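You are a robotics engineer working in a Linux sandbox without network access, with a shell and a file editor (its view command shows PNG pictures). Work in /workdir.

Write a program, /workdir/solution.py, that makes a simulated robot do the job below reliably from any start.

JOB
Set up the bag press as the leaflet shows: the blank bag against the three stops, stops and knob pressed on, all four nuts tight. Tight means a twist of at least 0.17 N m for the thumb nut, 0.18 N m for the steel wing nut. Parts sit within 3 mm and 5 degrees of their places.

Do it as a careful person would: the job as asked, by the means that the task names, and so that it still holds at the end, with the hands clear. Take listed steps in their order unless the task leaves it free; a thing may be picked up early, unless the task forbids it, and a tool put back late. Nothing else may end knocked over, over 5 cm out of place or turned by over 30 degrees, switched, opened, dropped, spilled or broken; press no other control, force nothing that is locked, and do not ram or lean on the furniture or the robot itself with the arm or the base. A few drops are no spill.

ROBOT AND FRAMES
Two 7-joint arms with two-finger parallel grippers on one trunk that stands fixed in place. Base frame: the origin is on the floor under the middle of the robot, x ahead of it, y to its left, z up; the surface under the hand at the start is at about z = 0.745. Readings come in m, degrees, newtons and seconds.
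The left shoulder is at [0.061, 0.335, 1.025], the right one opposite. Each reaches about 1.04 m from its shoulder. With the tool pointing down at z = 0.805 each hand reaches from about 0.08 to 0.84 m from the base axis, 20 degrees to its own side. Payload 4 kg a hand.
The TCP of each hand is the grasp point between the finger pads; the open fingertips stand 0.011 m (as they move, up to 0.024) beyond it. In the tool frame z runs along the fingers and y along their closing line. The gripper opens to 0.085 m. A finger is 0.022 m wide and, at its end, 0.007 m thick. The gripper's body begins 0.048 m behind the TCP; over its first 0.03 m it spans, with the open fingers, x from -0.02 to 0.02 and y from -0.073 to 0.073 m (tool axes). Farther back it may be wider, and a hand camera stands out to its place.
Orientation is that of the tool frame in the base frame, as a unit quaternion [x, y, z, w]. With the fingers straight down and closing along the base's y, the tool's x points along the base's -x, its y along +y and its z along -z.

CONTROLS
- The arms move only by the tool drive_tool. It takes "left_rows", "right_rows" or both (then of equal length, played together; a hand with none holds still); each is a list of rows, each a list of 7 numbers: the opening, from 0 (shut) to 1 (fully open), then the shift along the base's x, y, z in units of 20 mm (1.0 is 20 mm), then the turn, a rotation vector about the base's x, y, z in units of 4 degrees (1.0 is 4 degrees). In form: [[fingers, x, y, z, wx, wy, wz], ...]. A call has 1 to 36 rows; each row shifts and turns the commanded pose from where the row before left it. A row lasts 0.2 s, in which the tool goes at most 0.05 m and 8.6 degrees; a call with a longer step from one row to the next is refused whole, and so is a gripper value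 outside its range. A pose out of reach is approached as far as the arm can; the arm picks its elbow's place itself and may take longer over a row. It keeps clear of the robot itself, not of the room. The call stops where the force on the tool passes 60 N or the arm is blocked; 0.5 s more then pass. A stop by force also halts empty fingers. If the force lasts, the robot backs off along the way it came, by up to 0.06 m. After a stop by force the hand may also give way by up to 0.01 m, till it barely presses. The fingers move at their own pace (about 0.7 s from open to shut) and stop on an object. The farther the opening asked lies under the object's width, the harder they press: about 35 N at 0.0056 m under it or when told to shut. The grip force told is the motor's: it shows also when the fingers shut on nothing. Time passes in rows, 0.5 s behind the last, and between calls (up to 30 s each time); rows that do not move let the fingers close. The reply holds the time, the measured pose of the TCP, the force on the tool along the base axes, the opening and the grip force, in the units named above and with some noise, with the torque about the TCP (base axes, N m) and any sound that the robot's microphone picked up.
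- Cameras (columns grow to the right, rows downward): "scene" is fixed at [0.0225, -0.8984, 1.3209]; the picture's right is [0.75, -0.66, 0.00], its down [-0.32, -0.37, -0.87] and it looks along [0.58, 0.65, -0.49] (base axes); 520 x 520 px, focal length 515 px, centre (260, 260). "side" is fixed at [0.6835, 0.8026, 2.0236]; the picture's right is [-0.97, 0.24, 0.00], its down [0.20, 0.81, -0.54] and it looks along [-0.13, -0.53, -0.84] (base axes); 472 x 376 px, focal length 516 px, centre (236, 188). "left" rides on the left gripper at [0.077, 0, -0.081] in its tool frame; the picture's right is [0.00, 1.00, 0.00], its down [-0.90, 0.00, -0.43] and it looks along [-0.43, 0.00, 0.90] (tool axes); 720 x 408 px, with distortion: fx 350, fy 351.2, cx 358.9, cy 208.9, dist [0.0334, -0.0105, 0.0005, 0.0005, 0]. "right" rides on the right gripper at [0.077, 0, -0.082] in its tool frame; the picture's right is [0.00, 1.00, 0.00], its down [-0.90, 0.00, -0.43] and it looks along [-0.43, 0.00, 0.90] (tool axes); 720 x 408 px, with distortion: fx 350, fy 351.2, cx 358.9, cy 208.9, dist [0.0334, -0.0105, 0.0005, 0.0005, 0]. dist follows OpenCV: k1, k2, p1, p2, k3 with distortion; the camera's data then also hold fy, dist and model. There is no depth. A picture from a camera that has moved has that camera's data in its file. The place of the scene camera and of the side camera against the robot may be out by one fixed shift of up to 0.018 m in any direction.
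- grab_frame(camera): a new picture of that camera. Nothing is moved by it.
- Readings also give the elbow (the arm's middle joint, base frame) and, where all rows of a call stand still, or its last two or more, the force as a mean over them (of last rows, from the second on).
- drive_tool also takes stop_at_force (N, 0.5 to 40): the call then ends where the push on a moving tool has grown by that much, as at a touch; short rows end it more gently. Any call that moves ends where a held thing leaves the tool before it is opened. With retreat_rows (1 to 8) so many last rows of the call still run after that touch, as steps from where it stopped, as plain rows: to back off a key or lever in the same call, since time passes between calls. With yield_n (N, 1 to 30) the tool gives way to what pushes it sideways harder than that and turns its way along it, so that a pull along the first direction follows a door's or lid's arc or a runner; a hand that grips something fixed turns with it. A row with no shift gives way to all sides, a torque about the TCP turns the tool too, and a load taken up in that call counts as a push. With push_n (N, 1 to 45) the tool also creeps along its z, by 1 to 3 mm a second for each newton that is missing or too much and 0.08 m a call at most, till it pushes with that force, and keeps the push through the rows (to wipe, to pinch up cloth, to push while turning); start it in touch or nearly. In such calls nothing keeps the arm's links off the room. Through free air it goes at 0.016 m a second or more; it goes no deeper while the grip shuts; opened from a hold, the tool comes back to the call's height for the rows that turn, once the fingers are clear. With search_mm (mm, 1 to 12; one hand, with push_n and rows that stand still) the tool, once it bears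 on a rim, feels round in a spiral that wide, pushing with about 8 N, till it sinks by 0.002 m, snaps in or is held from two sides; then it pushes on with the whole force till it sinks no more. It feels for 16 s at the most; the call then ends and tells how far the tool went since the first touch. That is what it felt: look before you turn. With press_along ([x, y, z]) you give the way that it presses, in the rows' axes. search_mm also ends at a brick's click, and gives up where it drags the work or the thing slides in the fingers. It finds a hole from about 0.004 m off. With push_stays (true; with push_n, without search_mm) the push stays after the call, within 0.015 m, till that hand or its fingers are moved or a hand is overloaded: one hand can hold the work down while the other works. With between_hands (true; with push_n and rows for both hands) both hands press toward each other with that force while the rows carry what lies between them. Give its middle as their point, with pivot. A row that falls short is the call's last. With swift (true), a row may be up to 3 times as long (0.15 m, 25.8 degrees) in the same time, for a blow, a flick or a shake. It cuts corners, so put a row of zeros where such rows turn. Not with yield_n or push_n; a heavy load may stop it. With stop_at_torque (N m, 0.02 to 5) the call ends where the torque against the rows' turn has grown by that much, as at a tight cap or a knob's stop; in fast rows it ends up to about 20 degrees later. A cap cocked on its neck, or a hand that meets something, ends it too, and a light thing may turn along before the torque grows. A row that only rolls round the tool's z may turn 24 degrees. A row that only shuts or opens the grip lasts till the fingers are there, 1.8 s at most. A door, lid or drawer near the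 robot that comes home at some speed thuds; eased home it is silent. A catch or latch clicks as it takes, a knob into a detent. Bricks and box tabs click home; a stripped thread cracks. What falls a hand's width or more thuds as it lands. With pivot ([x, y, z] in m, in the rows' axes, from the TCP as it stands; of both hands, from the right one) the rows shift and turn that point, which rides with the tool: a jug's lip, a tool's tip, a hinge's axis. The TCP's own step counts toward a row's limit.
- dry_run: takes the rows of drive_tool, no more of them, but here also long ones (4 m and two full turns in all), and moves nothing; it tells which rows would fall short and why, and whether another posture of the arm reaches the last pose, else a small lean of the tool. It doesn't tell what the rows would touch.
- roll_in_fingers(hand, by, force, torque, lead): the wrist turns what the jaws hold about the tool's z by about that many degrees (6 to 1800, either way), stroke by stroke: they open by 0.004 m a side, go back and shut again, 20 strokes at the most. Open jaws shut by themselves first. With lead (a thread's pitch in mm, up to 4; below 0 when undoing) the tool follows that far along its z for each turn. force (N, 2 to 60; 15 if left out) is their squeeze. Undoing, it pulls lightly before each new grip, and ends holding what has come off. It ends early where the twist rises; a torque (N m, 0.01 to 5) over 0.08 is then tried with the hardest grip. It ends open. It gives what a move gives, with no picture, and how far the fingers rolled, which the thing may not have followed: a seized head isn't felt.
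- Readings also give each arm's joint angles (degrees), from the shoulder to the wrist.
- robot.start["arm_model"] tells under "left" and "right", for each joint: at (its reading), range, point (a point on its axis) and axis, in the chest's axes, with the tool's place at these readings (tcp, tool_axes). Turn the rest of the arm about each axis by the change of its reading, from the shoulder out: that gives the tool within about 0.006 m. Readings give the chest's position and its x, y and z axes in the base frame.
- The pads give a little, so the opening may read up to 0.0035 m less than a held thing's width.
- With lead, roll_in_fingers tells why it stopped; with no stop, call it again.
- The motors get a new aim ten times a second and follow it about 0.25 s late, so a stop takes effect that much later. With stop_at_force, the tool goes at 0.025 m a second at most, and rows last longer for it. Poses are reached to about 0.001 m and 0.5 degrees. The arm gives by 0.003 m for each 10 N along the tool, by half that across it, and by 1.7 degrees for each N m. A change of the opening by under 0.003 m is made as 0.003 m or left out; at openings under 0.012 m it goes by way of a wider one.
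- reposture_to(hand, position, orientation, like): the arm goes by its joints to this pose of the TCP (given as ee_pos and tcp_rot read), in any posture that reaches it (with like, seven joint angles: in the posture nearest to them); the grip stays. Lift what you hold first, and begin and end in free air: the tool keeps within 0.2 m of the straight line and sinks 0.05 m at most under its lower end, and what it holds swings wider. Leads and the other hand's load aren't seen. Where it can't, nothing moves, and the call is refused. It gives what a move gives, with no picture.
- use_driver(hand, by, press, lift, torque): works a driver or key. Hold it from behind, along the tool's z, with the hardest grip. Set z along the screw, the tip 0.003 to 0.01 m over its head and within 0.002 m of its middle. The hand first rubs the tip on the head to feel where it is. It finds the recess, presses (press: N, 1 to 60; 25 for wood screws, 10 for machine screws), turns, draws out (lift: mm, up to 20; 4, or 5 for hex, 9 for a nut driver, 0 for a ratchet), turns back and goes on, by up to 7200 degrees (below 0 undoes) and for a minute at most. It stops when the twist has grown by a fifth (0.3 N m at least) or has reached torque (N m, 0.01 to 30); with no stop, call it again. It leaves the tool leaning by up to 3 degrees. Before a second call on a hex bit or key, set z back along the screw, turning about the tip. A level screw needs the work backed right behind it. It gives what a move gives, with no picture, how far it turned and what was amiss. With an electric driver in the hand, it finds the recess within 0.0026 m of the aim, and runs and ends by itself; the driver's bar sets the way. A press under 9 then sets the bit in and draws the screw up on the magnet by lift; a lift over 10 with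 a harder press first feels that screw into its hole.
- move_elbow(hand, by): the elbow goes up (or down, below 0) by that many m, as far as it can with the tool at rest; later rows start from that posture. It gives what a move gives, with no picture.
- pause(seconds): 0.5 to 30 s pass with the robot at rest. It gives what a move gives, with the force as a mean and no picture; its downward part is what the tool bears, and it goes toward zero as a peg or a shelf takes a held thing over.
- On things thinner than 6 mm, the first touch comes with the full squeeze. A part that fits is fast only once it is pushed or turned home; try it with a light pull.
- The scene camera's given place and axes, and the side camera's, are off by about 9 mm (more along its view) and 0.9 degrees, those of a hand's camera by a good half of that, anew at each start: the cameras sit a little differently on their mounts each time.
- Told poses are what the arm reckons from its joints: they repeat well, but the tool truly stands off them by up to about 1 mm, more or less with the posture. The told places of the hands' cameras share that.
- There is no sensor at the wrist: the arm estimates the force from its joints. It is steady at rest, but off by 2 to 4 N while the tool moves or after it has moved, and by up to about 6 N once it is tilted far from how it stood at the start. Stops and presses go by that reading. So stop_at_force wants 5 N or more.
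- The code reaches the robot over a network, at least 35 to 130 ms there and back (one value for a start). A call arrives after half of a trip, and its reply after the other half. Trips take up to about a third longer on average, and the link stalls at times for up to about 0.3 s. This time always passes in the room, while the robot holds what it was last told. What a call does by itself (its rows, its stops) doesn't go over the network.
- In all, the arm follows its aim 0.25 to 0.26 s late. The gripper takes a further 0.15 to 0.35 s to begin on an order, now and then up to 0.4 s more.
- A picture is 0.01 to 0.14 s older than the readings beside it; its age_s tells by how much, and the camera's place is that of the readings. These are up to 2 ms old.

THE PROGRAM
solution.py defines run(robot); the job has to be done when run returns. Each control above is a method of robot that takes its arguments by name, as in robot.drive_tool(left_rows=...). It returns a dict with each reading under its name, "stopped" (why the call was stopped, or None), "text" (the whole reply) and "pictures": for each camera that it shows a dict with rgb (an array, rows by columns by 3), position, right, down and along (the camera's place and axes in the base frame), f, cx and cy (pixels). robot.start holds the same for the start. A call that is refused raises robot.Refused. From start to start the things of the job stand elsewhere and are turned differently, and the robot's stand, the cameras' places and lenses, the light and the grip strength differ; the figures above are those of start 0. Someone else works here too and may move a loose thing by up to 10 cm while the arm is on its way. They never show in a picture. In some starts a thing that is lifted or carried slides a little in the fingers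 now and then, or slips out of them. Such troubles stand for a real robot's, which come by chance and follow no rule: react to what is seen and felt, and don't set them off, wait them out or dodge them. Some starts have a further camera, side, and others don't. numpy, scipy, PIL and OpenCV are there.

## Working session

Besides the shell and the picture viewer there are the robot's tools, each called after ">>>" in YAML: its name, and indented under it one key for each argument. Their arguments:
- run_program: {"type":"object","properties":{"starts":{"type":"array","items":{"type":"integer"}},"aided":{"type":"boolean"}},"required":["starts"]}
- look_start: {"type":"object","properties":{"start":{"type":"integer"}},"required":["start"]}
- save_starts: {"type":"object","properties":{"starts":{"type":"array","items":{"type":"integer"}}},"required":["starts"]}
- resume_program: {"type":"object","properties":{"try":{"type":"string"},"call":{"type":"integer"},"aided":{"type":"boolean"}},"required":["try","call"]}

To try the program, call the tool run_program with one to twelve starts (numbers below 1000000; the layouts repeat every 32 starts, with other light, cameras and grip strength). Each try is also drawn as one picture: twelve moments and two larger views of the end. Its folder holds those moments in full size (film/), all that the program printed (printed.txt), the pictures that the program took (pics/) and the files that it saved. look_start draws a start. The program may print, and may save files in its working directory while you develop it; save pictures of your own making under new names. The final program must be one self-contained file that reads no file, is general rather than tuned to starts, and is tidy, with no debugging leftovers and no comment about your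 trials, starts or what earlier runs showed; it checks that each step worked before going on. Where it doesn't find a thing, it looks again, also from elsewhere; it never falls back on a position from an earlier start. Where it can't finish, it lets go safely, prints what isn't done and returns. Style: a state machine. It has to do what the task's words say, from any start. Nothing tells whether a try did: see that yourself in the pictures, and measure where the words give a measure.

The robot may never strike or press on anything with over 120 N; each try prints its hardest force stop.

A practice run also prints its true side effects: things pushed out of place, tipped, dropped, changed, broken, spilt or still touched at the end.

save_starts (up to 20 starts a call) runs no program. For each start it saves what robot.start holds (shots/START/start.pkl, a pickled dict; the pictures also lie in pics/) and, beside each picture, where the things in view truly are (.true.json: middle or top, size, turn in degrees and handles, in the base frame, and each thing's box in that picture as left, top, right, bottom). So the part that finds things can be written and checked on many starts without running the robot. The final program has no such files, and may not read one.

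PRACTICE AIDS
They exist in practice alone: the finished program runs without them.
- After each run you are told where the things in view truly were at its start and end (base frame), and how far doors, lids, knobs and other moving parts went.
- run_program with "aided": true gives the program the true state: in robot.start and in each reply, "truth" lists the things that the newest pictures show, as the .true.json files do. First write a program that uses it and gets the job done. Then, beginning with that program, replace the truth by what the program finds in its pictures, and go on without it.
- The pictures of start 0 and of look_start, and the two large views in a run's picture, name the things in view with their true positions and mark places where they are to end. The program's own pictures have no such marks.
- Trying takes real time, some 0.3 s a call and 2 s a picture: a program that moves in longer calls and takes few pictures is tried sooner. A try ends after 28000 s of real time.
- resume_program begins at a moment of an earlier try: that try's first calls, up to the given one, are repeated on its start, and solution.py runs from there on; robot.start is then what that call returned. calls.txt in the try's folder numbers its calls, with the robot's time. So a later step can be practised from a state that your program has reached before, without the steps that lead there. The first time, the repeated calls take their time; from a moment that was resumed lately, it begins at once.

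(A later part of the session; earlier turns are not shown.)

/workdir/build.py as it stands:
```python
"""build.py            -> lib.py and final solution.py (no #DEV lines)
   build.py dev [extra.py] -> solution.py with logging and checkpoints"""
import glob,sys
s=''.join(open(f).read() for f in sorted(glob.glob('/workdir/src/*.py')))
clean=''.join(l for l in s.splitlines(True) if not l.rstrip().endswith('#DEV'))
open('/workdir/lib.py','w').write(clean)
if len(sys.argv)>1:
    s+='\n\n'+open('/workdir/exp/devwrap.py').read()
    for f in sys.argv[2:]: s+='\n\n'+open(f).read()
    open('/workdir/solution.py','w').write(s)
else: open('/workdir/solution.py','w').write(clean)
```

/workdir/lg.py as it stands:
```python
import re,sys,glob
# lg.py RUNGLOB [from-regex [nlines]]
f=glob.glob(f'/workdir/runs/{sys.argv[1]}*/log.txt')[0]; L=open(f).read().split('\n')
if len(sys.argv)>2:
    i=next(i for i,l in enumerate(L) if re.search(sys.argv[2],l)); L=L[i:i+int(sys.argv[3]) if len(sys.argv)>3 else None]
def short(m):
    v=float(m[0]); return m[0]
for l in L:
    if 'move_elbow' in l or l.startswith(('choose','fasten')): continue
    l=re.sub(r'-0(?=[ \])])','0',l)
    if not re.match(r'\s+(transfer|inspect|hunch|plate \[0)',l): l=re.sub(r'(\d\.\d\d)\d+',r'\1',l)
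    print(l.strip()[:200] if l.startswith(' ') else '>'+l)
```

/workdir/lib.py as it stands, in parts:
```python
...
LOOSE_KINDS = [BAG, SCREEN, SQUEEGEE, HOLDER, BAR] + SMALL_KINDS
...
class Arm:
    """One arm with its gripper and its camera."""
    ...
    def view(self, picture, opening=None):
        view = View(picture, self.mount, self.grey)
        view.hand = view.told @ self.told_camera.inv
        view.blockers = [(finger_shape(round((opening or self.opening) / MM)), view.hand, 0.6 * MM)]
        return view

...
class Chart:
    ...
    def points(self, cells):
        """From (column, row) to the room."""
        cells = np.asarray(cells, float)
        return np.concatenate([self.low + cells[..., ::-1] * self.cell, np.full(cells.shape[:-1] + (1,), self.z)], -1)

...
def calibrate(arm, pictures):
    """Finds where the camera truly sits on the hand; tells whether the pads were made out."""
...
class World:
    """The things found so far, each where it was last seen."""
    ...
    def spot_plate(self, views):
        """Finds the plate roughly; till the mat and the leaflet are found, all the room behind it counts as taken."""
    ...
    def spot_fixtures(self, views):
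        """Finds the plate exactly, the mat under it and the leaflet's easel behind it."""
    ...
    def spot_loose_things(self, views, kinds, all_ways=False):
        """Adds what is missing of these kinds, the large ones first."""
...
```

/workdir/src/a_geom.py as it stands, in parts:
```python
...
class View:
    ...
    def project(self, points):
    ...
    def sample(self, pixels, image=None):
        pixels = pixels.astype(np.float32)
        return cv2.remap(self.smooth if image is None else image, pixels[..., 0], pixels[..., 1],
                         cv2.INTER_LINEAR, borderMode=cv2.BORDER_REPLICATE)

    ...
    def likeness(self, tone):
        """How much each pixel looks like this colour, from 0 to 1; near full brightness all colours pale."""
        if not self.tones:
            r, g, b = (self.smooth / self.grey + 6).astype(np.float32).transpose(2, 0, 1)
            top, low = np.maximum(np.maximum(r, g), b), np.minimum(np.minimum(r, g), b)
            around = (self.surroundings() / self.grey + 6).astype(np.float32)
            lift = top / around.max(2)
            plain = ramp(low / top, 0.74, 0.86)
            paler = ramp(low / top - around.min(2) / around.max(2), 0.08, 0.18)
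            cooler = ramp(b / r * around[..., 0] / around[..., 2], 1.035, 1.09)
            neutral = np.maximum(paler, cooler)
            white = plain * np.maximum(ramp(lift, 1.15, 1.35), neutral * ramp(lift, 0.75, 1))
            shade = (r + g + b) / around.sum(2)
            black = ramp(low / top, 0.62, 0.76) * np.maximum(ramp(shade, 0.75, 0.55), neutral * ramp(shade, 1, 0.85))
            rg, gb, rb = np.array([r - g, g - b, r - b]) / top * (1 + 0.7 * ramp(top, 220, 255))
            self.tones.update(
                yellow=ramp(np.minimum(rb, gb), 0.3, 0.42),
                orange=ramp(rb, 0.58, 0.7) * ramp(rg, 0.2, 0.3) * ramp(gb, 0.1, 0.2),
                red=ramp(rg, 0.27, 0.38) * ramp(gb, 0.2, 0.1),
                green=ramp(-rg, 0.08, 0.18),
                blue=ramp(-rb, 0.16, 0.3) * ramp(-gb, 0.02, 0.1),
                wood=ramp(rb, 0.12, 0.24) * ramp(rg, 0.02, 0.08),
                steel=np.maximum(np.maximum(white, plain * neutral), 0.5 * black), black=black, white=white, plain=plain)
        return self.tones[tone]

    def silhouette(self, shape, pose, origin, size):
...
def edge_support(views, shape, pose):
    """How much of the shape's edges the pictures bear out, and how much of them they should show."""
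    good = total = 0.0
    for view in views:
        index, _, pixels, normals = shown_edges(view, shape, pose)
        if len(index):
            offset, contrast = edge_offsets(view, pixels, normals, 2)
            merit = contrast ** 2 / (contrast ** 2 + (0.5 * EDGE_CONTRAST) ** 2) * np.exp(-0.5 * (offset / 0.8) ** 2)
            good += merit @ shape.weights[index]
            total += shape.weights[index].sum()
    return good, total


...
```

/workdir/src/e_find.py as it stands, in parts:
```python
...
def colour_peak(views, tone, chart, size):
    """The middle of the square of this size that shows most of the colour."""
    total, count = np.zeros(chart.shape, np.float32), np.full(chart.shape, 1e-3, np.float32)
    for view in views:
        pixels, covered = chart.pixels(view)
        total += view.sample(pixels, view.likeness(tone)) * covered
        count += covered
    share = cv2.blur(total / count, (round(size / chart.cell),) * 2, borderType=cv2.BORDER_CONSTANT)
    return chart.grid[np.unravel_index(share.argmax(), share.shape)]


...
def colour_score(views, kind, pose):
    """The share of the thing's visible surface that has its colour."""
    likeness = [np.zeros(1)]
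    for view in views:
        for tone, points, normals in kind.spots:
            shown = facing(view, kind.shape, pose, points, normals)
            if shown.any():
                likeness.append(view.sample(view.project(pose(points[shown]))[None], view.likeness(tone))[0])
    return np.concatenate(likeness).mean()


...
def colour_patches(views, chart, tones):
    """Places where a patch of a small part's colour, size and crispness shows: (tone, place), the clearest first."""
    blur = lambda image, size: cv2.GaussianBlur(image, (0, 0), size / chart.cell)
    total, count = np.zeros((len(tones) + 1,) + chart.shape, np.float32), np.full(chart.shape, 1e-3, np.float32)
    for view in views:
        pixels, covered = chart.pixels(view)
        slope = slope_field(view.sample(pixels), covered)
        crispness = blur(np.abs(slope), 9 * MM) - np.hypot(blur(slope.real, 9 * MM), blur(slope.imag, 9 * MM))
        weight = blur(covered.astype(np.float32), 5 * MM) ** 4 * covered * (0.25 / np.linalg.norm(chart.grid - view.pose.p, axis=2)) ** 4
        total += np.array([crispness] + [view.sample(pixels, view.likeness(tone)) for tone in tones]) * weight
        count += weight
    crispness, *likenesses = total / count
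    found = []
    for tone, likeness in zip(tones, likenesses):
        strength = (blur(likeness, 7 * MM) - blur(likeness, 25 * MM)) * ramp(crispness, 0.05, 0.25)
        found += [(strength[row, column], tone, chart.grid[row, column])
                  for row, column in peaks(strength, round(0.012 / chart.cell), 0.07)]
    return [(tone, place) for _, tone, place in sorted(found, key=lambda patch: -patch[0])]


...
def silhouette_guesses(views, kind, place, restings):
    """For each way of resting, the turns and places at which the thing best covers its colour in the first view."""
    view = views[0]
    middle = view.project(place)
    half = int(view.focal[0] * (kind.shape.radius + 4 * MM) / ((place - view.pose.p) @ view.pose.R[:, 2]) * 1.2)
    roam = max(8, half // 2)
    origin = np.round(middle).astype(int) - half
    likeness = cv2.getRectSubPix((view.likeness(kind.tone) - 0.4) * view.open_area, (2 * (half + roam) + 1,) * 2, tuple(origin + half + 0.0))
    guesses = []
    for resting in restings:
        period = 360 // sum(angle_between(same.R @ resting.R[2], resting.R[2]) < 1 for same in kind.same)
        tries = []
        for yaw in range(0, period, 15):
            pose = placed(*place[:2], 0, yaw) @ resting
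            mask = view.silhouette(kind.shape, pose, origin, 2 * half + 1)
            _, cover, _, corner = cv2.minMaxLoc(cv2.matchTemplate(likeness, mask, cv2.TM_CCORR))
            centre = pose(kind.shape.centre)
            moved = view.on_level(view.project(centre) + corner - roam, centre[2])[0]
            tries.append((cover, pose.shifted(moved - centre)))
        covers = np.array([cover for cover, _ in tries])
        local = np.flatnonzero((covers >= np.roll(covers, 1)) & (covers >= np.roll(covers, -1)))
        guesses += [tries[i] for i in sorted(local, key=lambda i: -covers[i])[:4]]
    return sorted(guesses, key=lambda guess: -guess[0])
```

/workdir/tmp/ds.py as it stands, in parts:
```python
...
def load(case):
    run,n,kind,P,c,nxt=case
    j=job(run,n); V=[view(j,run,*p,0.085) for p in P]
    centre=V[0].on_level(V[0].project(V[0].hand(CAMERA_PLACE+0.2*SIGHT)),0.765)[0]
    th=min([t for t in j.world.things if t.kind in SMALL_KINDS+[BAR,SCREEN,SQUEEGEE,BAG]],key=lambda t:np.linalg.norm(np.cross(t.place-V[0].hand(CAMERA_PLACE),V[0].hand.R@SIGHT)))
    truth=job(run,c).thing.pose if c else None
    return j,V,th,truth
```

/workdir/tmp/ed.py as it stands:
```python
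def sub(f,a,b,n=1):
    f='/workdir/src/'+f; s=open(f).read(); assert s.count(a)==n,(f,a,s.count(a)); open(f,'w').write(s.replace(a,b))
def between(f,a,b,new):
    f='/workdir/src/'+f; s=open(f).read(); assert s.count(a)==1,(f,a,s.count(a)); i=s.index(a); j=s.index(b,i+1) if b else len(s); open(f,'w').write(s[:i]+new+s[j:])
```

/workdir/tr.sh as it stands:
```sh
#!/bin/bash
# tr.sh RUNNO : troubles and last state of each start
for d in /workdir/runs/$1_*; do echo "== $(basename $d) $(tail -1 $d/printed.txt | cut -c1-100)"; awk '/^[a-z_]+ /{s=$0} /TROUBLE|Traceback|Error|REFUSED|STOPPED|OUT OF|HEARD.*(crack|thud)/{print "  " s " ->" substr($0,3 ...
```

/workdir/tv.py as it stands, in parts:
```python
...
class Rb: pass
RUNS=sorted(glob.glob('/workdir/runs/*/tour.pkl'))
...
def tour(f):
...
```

```bash
cd /workdir; ./tr.sh 032 2>/dev/null | cut -c1-200
```

```text
== 032_start160 left 0 t 2306 real 3559 calls 1027
  seat keeper #282 t600 v51 right -> TROUBLE it does not go down
  inspect wing nut #769 t1741 v101 right -> TROUBLE it is not where it was seen
  inspect wing nut #782 t1767 v102 right -> TROUBLE it is not where it was seen
  grasp squeegee #948 t2116 v120 left -> TROUBLE the arm found no way
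  check squeegee #971 t2165 v124 left -> TROUBLE it does not sit at its place
  seat squeegee #991 t2197 v130 left -> TROUBLE it does not go down
  last: finish  #1026 t2301 v135 left
== 032_start162 left 0 t 2152 real 3379 calls 938
  grasp stop #55 t112 v2 right -> TROUBLE it has been moved
  inspect stop #106 t209 v13 right -> TROUBLE it is not where it was seen
  carry hinge block #235 t445 v39 right -> TROUBLE the plate is not where it was seen
  seat hinge bar #281 t542 v50 right -> TROUBLE it does not go down
  seat keeper #326 t664 v60 right -> TROUBLE the arm found no way
  inspect keeper #360 t735 v65 right -> TROUBLE it is not where it was seen
  last: finish  #937 t2147 v120 right
== 032_start163 left 4 t 1491 real 2479 calls 737
  grasp hinge bar #203 t401 v37 left -> STOPPED stopped in row 4 (left hand): the held thing left the tool
  grasp hinge bar #203 t401 v37 left -> TROUBLE it slipped out of the fingers
  carry thumb nut #309 t651 v58 left -> STOPPED stopped in row 18 (left hand): the held thing left the tool
  carry thumb nut #309 t651 v58 left -> TROUBLE it slipped out of the fingers
  inspect thumb nut #457 t915 v63 left -> TROUBLE it is not where it was seen
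  grasp screen #591 t1248 v79 left -> STOPPED stopped in row 4 (left hand): the held thing left the tool
  grasp screen #591 t1248 v79 left -> TROUBLE it slipped out of the fingers
  inspect wing nut #669 t1373 v95 right -> TROUBLE it is not where it was seen
  grasp wing nut #685 t1403 v97 right -> TROUBLE the fingers did not shut on it
  grasp wing nut #700 t1429 v99 right -> STOPPED stopped in row 1 (right hand): the held thing left the tool
  grasp wing nut #700 t1429 v99 right -> TROUBLE the fingers did not shut on it
  grasp wing nut #711 t1448 v101 right -> STOPPED stopped in row 1 (right hand): the held thing left the tool
  grasp wing nut #711 t1448 v101 right -> TROUBLE the fingers did not shut on it
  grasp wing nut #722 t1468 v103 right -> STOPPED stopped in row 1 (right hand): the held thing left the tool
  grasp wing nut #722 t1468 v103 right -> TROUBLE the fingers did not shut on it
  inspect wing nut #733 t1485 v104 right -> TROUBLE it is not where it was seen
  last: inspect wing nut #733 t1485 v104 right
== 032_start164 
  last: survey stop #4 t16 v1 
== 032_start165 
  last: survey stop #4 t17 v1 
== 032_start167 
  last: survey stop #4 t17 v1 
== 032_start171 left 3 t 2341 real 3522 calls 958
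  plan rest #118 t237 v17 right -> TROUBLE no hand can take the rest
  plan rest #159 t319 v25 right -> TROUBLE no hand can take the rest
  grasp rest #167 t333 v27 right -> TROUBLE it has been moved
  grasp wing nut #867 t2137 v104 right -> TROUBLE the fingers did not shut on it
  grasp wing nut #878 t2156 v106 right -> TROUBLE the fingers did not shut on it
  grasp wing nut #897 t2204 v108 right -> TROUBLE the fingers did not shut on it
  inspect wing nut #904 t2221 v109 right -> TROUBLE it is not where it was seen
  grasp wing nut #922 t2261 v111 right -> TROUBLE the fingers did not shut on it
  grasp wing nut #942 t2310 v113 right -> TROUBLE the fingers did not shut on it
  grasp wing nut #953 t2328 v115 right -> TROUBLE the fingers did not shut on it
  last: grasp wing nut #953 t2328 v115 right
== 032_start174 
  last: survey stop #4 t15 v1 
== 032_start175 left 13 t 620 real 1357 calls 301
  seat stop #53 t139 v5 right -> TROUBLE the arm found no way
  grasp stop #68 t165 v6 right -> TROUBLE it has been moved
  inspect stop #122 t254 v17 right -> TROUBLE it is not where it was seen
  plan hinge bar #269 t522 v47 left -> TROUBLE no hand can take the hinge bar
  plan hinge bar #273 t531 v48 left -> TROUBLE no hand can take the hinge bar
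  plan hinge bar #281 t553 v49 left -> TROUBLE no hand can take the hinge bar
  plan hinge bar #285 t568 v50 left -> TROUBLE no hand can take the hinge bar
  plan hinge bar #289 t582 v51 left -> TROUBLE no hand can take the hinge bar
  plan hinge bar #297 t605 v52 left -> TROUBLE no hand can take the hinge bar
  plan hinge bar #301 t620 v53 left -> TROUBLE no hand can take the hinge bar
  last: plan hinge bar #301 t620 v53 left
== 032_start181 
  last: survey stop #4 t16 v1 
== 032_start183 
  last: survey stop #4 t16 v1 
== 032_start191 
  last: survey stop #4 t16 v1 
```

```bash
cd /workdir; for s in 164 165 167 181 183 191 174; do echo $s $(ls runs/032_start$s/pics/*.png | wc -l) $(ls -l --time-style=full-iso runs/032_start$s/pics | tail -1 | awk '{print $7}'); done; cat > tmp/m1.py <<'E'
import resource,time
def mem(t): print(t,resource.getrusage(resource.RUSAGE_SELF).ru_maxrss//1024,'MB', round(time.process_time()))
from tv import *
mem('import')
run=[r for r in RUNS if 'start85/' in r][0]
d=pickle.load(open(run,'rb')); rb=Rb(); rb.start=d['start']; a=Arm(rb,'right'); mem('load'); calibrate(a,d['pics']['right'][2:]); mem('calib')
n,V,T,P=tour(run); A=V['left']+V['right']; mem('tour')
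w=World(); w.spot_plate(V['left'][:2]+V['right'][:2]); mem('plate'); ok=w.spot_fixtures(A); mem('fixt')
w.spot_loose_things(A,LOOSE_KINDS[:5]); mem('large')
w.spot_loose_things(A,LOOSE_KINDS); mem('small')
E
./py tmp/m1.py
```

```text
164 22 00:00:00.000000000
165 22 00:00:00.000000000
167 22 00:00:00.000000000
181 22 00:00:00.000000000
183 22 00:00:00.000000000
191 22 00:00:00.000000000
174 22 00:00:00.000000000
import 89 MB 1
load 114 MB 1
calib 286 MB 5
tour 286 MB 5
plate 286 MB 6
fixt 502 MB 16
large 567 MB 41
small 567 MB 55
```

```bash
cd /workdir; cat > tmp/e1.py <<'E'
from ed import *
sub('a_geom.py','''from 0 to 1; near full brightness''','''from 0 to 255; near full brightness''')
sub('a_geom.py','''            self.tones.update(
''','''            tones = dict(
''')
sub('a_geom.py','''        return self.tones[tone]
''','''            self.tones.update({name: (255 * share).astype(np.uint8) for name, share in tones.items()})
        return self.tones[tone]
''')
sub('e_find.py','total += view.sample(pixels, view.likeness(tone)) * covered','total += view.sample(pixels, view.likeness(tone)) * covered')
sub('e_find.py','return np.concatenate(likeness).mean()','return np.concatenate(likeness).mean() / 255')
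sub('e_find.py','[view.sample(pixels, view.likeness(tone)) for tone in tones]','[view.sample(pixels, view.likeness(tone)) / np.float32(255) for tone in tones]')
sub('e_find.py','''    likeness = cv2.getRectSubPix((view.likeness(kind.tone) - 0.4) * view.open_area, (2 * (half + roam) + 1,) * 2, tuple(origin + half + 0.0))''',
'''    likeness = (view.likeness(kind.tone) / np.float32(255) - 0.4) * view.open_area
    likeness = cv2.getRectSubPix(likeness, (2 * (half + roam) + 1,) * 2, tuple(origin + half + 0.0))''')
sub('e_find.py','''            if len(index):
                slopes = view.sample(view.project(points + shifts[:, None]), view.slopes()) @ (1, 1j)
                good += np.maximum(-(slopes * (normals @ (-1j, 1)) ** 2).real, 0) @ shape.weights[index]
                total += shape.weights[index].sum()
''','''            for few in (slice(first, first + 100) for first in range(0, len(index), 100)):
                slopes = view.sample(view.project(points[few] + shifts[:, None]), view.slopes()) @ (1, 1j)
                good += np.maximum(-(slopes * (normals[few] @ (-1j, 1)) ** 2).real, 0) @ shape.weights[index[few]]
            total += shape.weights[index].sum()
''')
E
(cd tmp; python3 e1.py); python3 build.py; ./py tmp/m2.py; python3 lg.py 032_start162 'screw_thumb' 400 | grep 'twist\|strokes\|>screw\|>check\| on \|in place' | awk '{printf "%s | ", $0} /check/{print ""}' | cut -c1-1500
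```

```text
load 115 MB now 112 20 1
calib 288 MB now 183 56 6
tour 288 MB now 264 143 6
plate 304 MB now 304 155 7
fixt 412 MB now 384 212 19
large 440 MB now 372 215 52
small 440 MB now 366 198 80
{'feature_tracks': {'m': 26, 't': 1.2590095209999994, 'n': 1}, 'outline_candidates': {'m': 90, 't': 22.233953987, 'n': 11}, 'slid_onto_edges': {'m': 39, 't': 0.8582935979999995, 'n': 1}, 'colour_patches': {'m': 56, 't': 2.475687852, 'n': 1}, 'colour_peak': {'m': 43, 't': 0.34263989000000006, 'n': 1}} 19 {'yellow': dtype('uint8'), 'orange': dtype('uint8'), 'red': dtype('uint8'), 'green': dtype('uint8'), 'blue': dtype('uint8'), 'wood': dtype('uint8'), 'steel': dtype('uint8'), 'black': dtype('uint8'), 'white': dtype('uint8'), 'plain': dtype('uint8')}
>screw_thumb_nut thumb nut #411 t834 v75 right | strokes left -10 55.7 -14.3 6.2 | twist -0.01 | twist 0 | twist 0.02 | twist -0.01 | twist 0.02 | twist -0.1 | twist -0.03 | twist 0.08 | twist 0.02 | twist 0.04 | twist 0.05 | twist 0.02 | twist 0.05 | twist 0.1 | twist 0.05 | twist 0.2 | twist 0 | twist 0.01 | twist 0.01 | twist 0.01 | twist -0.02 | twist 0.11 | twist 0.14 | twist 0 | twist 0.02 | twist 0.03 | twist -0.07 | twist -0.07 | twist 0 | twist -0.01 | twist -0.01 | twist 0.36 | >check thumb nut #542 t1245 v75 left | 
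in place [1.20 2.3 -0.47] [0.28 0.81 -2.1] 0.81 0.91 | seat [0.5 -0.19 5.7] [-0.00 -0.00 0.17] [-1 -0.3 0.4] stopped in row 10 (right hand): the force on the t | >screw_thumb_nut thumb nut #564 t1283 v80 right | strokes right 0 171.8 -148.2 5.7 | twist 0.09 | twist -0.04 | twist -0.03 | twist 0.07 | twist -0.06 | twist -0.1 | twist 0.45 | twist 0.43 | >check thumb nut #605 t1418 v80 right | 
in place [-0.07 0.11 0.17] [-0.11 -0.10 0.21] 0.76 0.87 | seat [-0.08 0.49 -1.56] [0.23 -0.00 -0.09] [-0.5 0.5 -0.6] stopped in row 8 (right hand): the force on the to | >check screen #665 t1544 v89 right | 
in place [0.46 0.65 -1.31] [-0.18 -0.08 -0.12] 0.68 0.37 | >check jaw #686 t1579 v94 right | 
in place [0.45 0.15 0.32] [-0.17 -0.59 0.06] 0.76 0.88 | seat [0.16 -0.65 21.2] [-0.22 0.23 0.13] [-0.5 0.6 0.5] stopped in row 7 (right hand): the force on the to | >check jaw #709 t1636 v99 right | 
in place [0.31 0.97 -0.41] [-0.23 -0.65 -0.39] 0.74 0.90 | seat [1.24 -0.35 6.7] [0.23 -0.15 -0.08] [0.2 0.2 1.6] stopped in row 10 (right hand): the force on the t | >screw_wing_nut wing nut #731 t1669 v104 right | strokes right 0 185.9 -134.1 6.7 | twist 0.03 | twist 0.02 | twist 0 | twist -0.01 | twist 0.02 | twist 0.03 | twist 0.03 | twist 0.01 | twist 0 | twist 0.02 | twist 0.03 | twist 0.38 | >check wing nut #792 t1839 v104 right | 
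in place [0.51 0.52 0.15] [-0.15 0.47 155.6] 0.68 0.81 | seat [-0.55 0.25 12.6] [0 0.11 0.36] [-0.3 -0.1 0.6] stopped in row 7 (right hand): the force on the to | >screw_wing_nut wing nut #815 t1878 v109 right | strokes right 0 177.5 -142.5 6.2 | twist 0.04 | twist 0.05 | twist 0 | twist 0.02 | twist 0.04 | twist 0.02 | twist 0.01 | twist 0 | twist 0.02 | twist 0.02 | twist 0.02 | twist 0.02 | twist 0.7 | >check wing nut #885 t2054 v109 right | 
in place [0.78 0.24 -0.51] [-0.23 0.29 141.7] 0.63 0.65 | seat [-0.03 0.41 10.2] [0 0.04 0.02] [-0.3 0.1 -0.2] stopped in row 7 (right hand): the force on the to | >check knob #911 t2103 v114 right | 
in place [-0.47 -0.84 -1.00] [-0.37 -0.09 -0.99] 0.57 0.19 | seat [0.42 -0.54 0.23] [0.42 0.08 0.00] [0 0.3 0.2] stopped in row 14 (right hand): the force on the t | >check squeegee #933 t2143 v119 right | 
in place [-0.82 -0.65 -1.56] [1.03 0.17 -0.01] 0.52 0.83 | 
```

View /workdir/runs/032_start162/film.png

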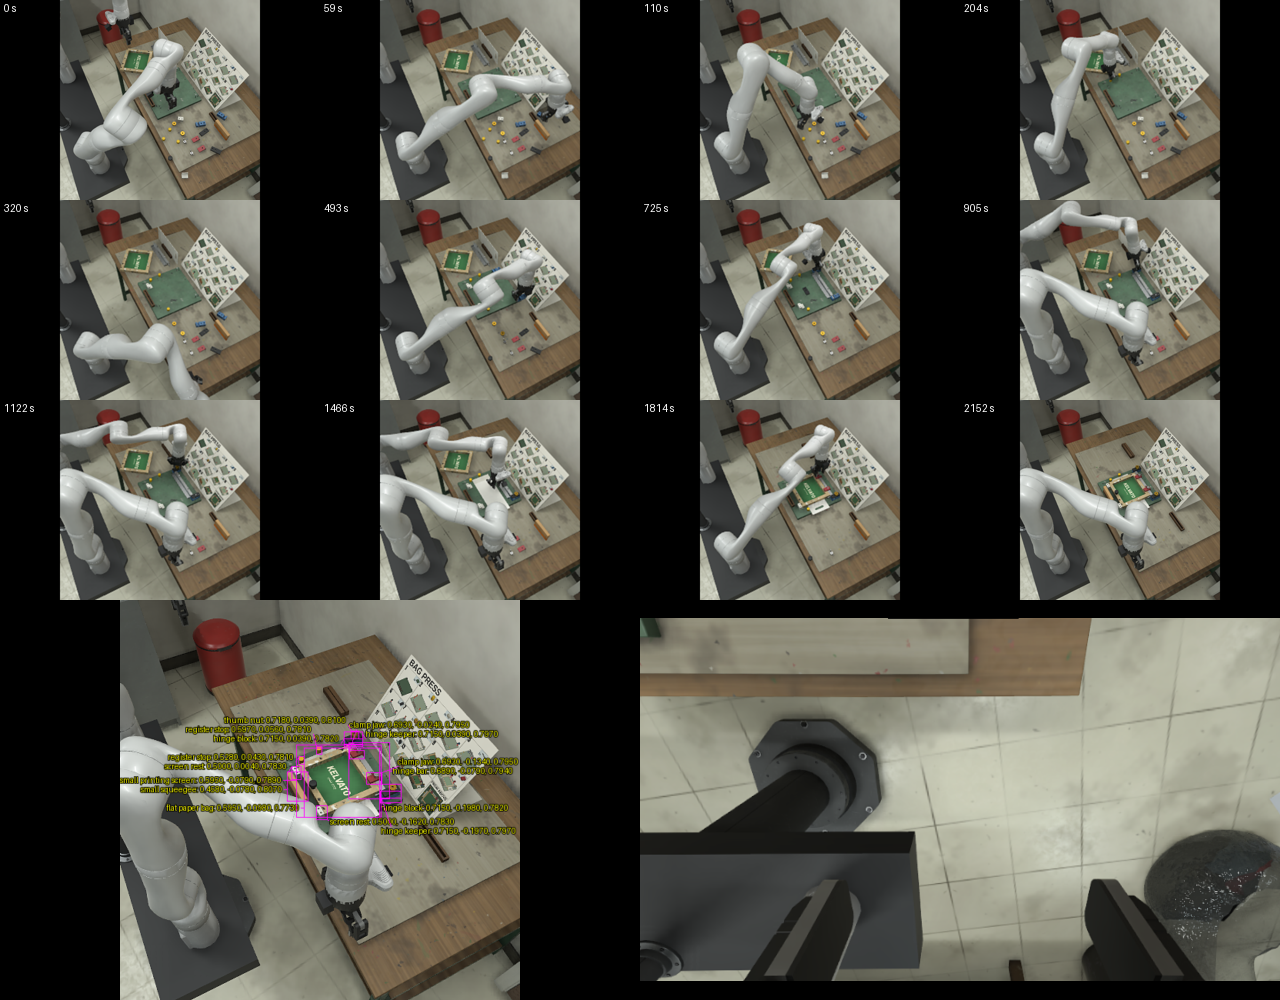

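```bash
cd /workdir && wc -l src/*.py solution.py && ./tr.sh 032 | head -150
```

```text
   418 src/a_geom.py
   112 src/b_shapes.py
   141 src/b_things.py
   171 src/c_arm.py
   125 src/d_calib.py
   198 src/e_find.py
   349 src/f_world.py
   391 src/g_plan.py
   686 src/h_job.py
  2561 solution.py
  5152 total
== 032_start160 left 0 t 2306 real 3559 calls 1027
  seat keeper #282 t600 v51 right -> TROUBLE it does not go down
  inspect wing nut #769 t1741 v101 right -> TROUBLE it is not where it was seen
  inspect wing nut #782 t1767 v102 right -> TROUBLE it is not where it was seen
  grasp squeegee #948 t2116 v120 left -> TROUBLE the arm found no way
  check squeegee #971 t2165 v124 left -> TROUBLE it does not sit at its place
  seat squeegee #991 t2197 v130 left -> TROUBLE it does not go down
  last: finish  #1026 t2301 v135 left
== 032_start162 left 0 t 2152 real 3379 calls 938
  grasp stop #55 t112 v2 right -> TROUBLE it has been moved
  inspect stop #106 t209 v13 right -> TROUBLE it is not where it was seen
  carry hinge block #235 t445 v39 right -> TROUBLE the plate is not where it was seen
  seat hinge bar #281 t542 v50 right -> TROUBLE it does not go down
  seat keeper #326 t664 v60 right -> TROUBLE the arm found no way
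  inspect keeper #360 t735 v65 right -> TROUBLE it is not where it was seen
  last: finish  #937 t2147 v120 right
== 032_start163 left 4 t 1491 real 2479 calls 737
  grasp hinge bar #203 t401 v37 left -> STOPPED stopped in row 4 (left hand): the held thing left the tool
  grasp hinge bar #203 t401 v37 left -> TROUBLE it slipped out of the fingers
  carry thumb nut #309 t651 v58 left -> STOPPED stopped in row 18 (left hand): the held thing left the tool
  carry thumb nut #309 t651 v58 left -> TROUBLE it slipped out of the fingers
  inspect thumb nut #457 t915 v63 left -> TROUBLE it is not where it was seen
  grasp screen #591 t1248 v79 left -> STOPPED stopped in row 4 (left hand): the held thing left the tool
  grasp screen #591 t1248 v79 left -> TROUBLE it slipped out of the fingers
  inspect wing nut #669 t1373 v95 right -> TROUBLE it is not where it was seen
  grasp wing nut #685 t1403 v97 right -> TROUBLE the fingers did not shut on it
  grasp wing nut #700 t1429 v99 right -> STOPPED stopped in row 1 (right hand): the held thing left the tool
  grasp wing nut #700 t1429 v99 right -> TROUBLE the fingers did not shut on it
  grasp wing nut #711 t1448 v101 right -> STOPPED stopped in row 1 (right hand): the held thing left the tool
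  grasp wing nut #711 t1448 v101 right -> TROUBLE the fingers did not shut on it
  grasp wing nut #722 t1468 v103 right -> STOPPED stopped in row 1 (right hand): the held thing left the tool
  grasp wing nut #722 t1468 v103 right -> TROUBLE the fingers did not shut on it
  inspect wing nut #733 t1485 v104 right -> TROUBLE it is not where it was seen
  last: inspect wing nut #733 t1485 v104 right
== 032_start164 
  last: survey stop #4 t16 v1 
== 032_start165 
  last: survey stop #4 t17 v1 
== 032_start167 
  last: survey stop #4 t17 v1 
== 032_start171 left 3 t 2341 real 3522 calls 958
  plan rest #118 t237 v17 right -> TROUBLE no hand can take the rest
  plan rest #159 t319 v25 right -> TROUBLE no hand can take the rest
  grasp rest #167 t333 v27 right -> TROUBLE it has been moved
  grasp wing nut #867 t2137 v104 right -> TROUBLE the fingers did not shut on it
  grasp wing nut #878 t2156 v106 right -> TROUBLE the fingers did not shut on it
  grasp wing nut #897 t2204 v108 right -> TROUBLE the fingers did not shut on it
  inspect wing nut #904 t2221 v109 right -> TROUBLE it is not where it was seen
  grasp wing nut #922 t2261 v111 right -> TROUBLE the fingers did not shut on it
  grasp wing nut #942 t2310 v113 right -> TROUBLE the fingers did not shut on it
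  grasp wing nut #953 t2328 v115 right -> TROUBLE the fingers did not shut on it
  last: grasp wing nut #953 t2328 v115 right
== 032_start174 
  last: survey stop #4 t15 v1 
== 032_start175 left 13 t 620 real 1357 calls 301
  seat stop #53 t139 v5 right -> TROUBLE the arm found no way
  grasp stop #68 t165 v6 right -> TROUBLE it has been moved
  inspect stop #122 t254 v17 right -> TROUBLE it is not where it was seen
  plan hinge bar #269 t522 v47 left -> TROUBLE no hand can take the hinge bar
  plan hinge bar #273 t531 v48 left -> TROUBLE no hand can take the hinge bar
  plan hinge bar #281 t553 v49 left -> TROUBLE no hand can take the hinge bar
  plan hinge bar #285 t568 v50 left -> TROUBLE no hand can take the hinge bar
  plan hinge bar #289 t582 v51 left -> TROUBLE no hand can take the hinge bar
  plan hinge bar #297 t605 v52 left -> TROUBLE no hand can take the hinge bar
  plan hinge bar #301 t620 v53 left -> TROUBLE no hand can take the hinge bar
  last: plan hinge bar #301 t620 v53 left
== 032_start181 
  last: survey stop #4 t16 v1 
== 032_start183 
  last: survey stop #4 t16 v1 
== 032_start191 
  last: survey stop #4 t16 v1 
```

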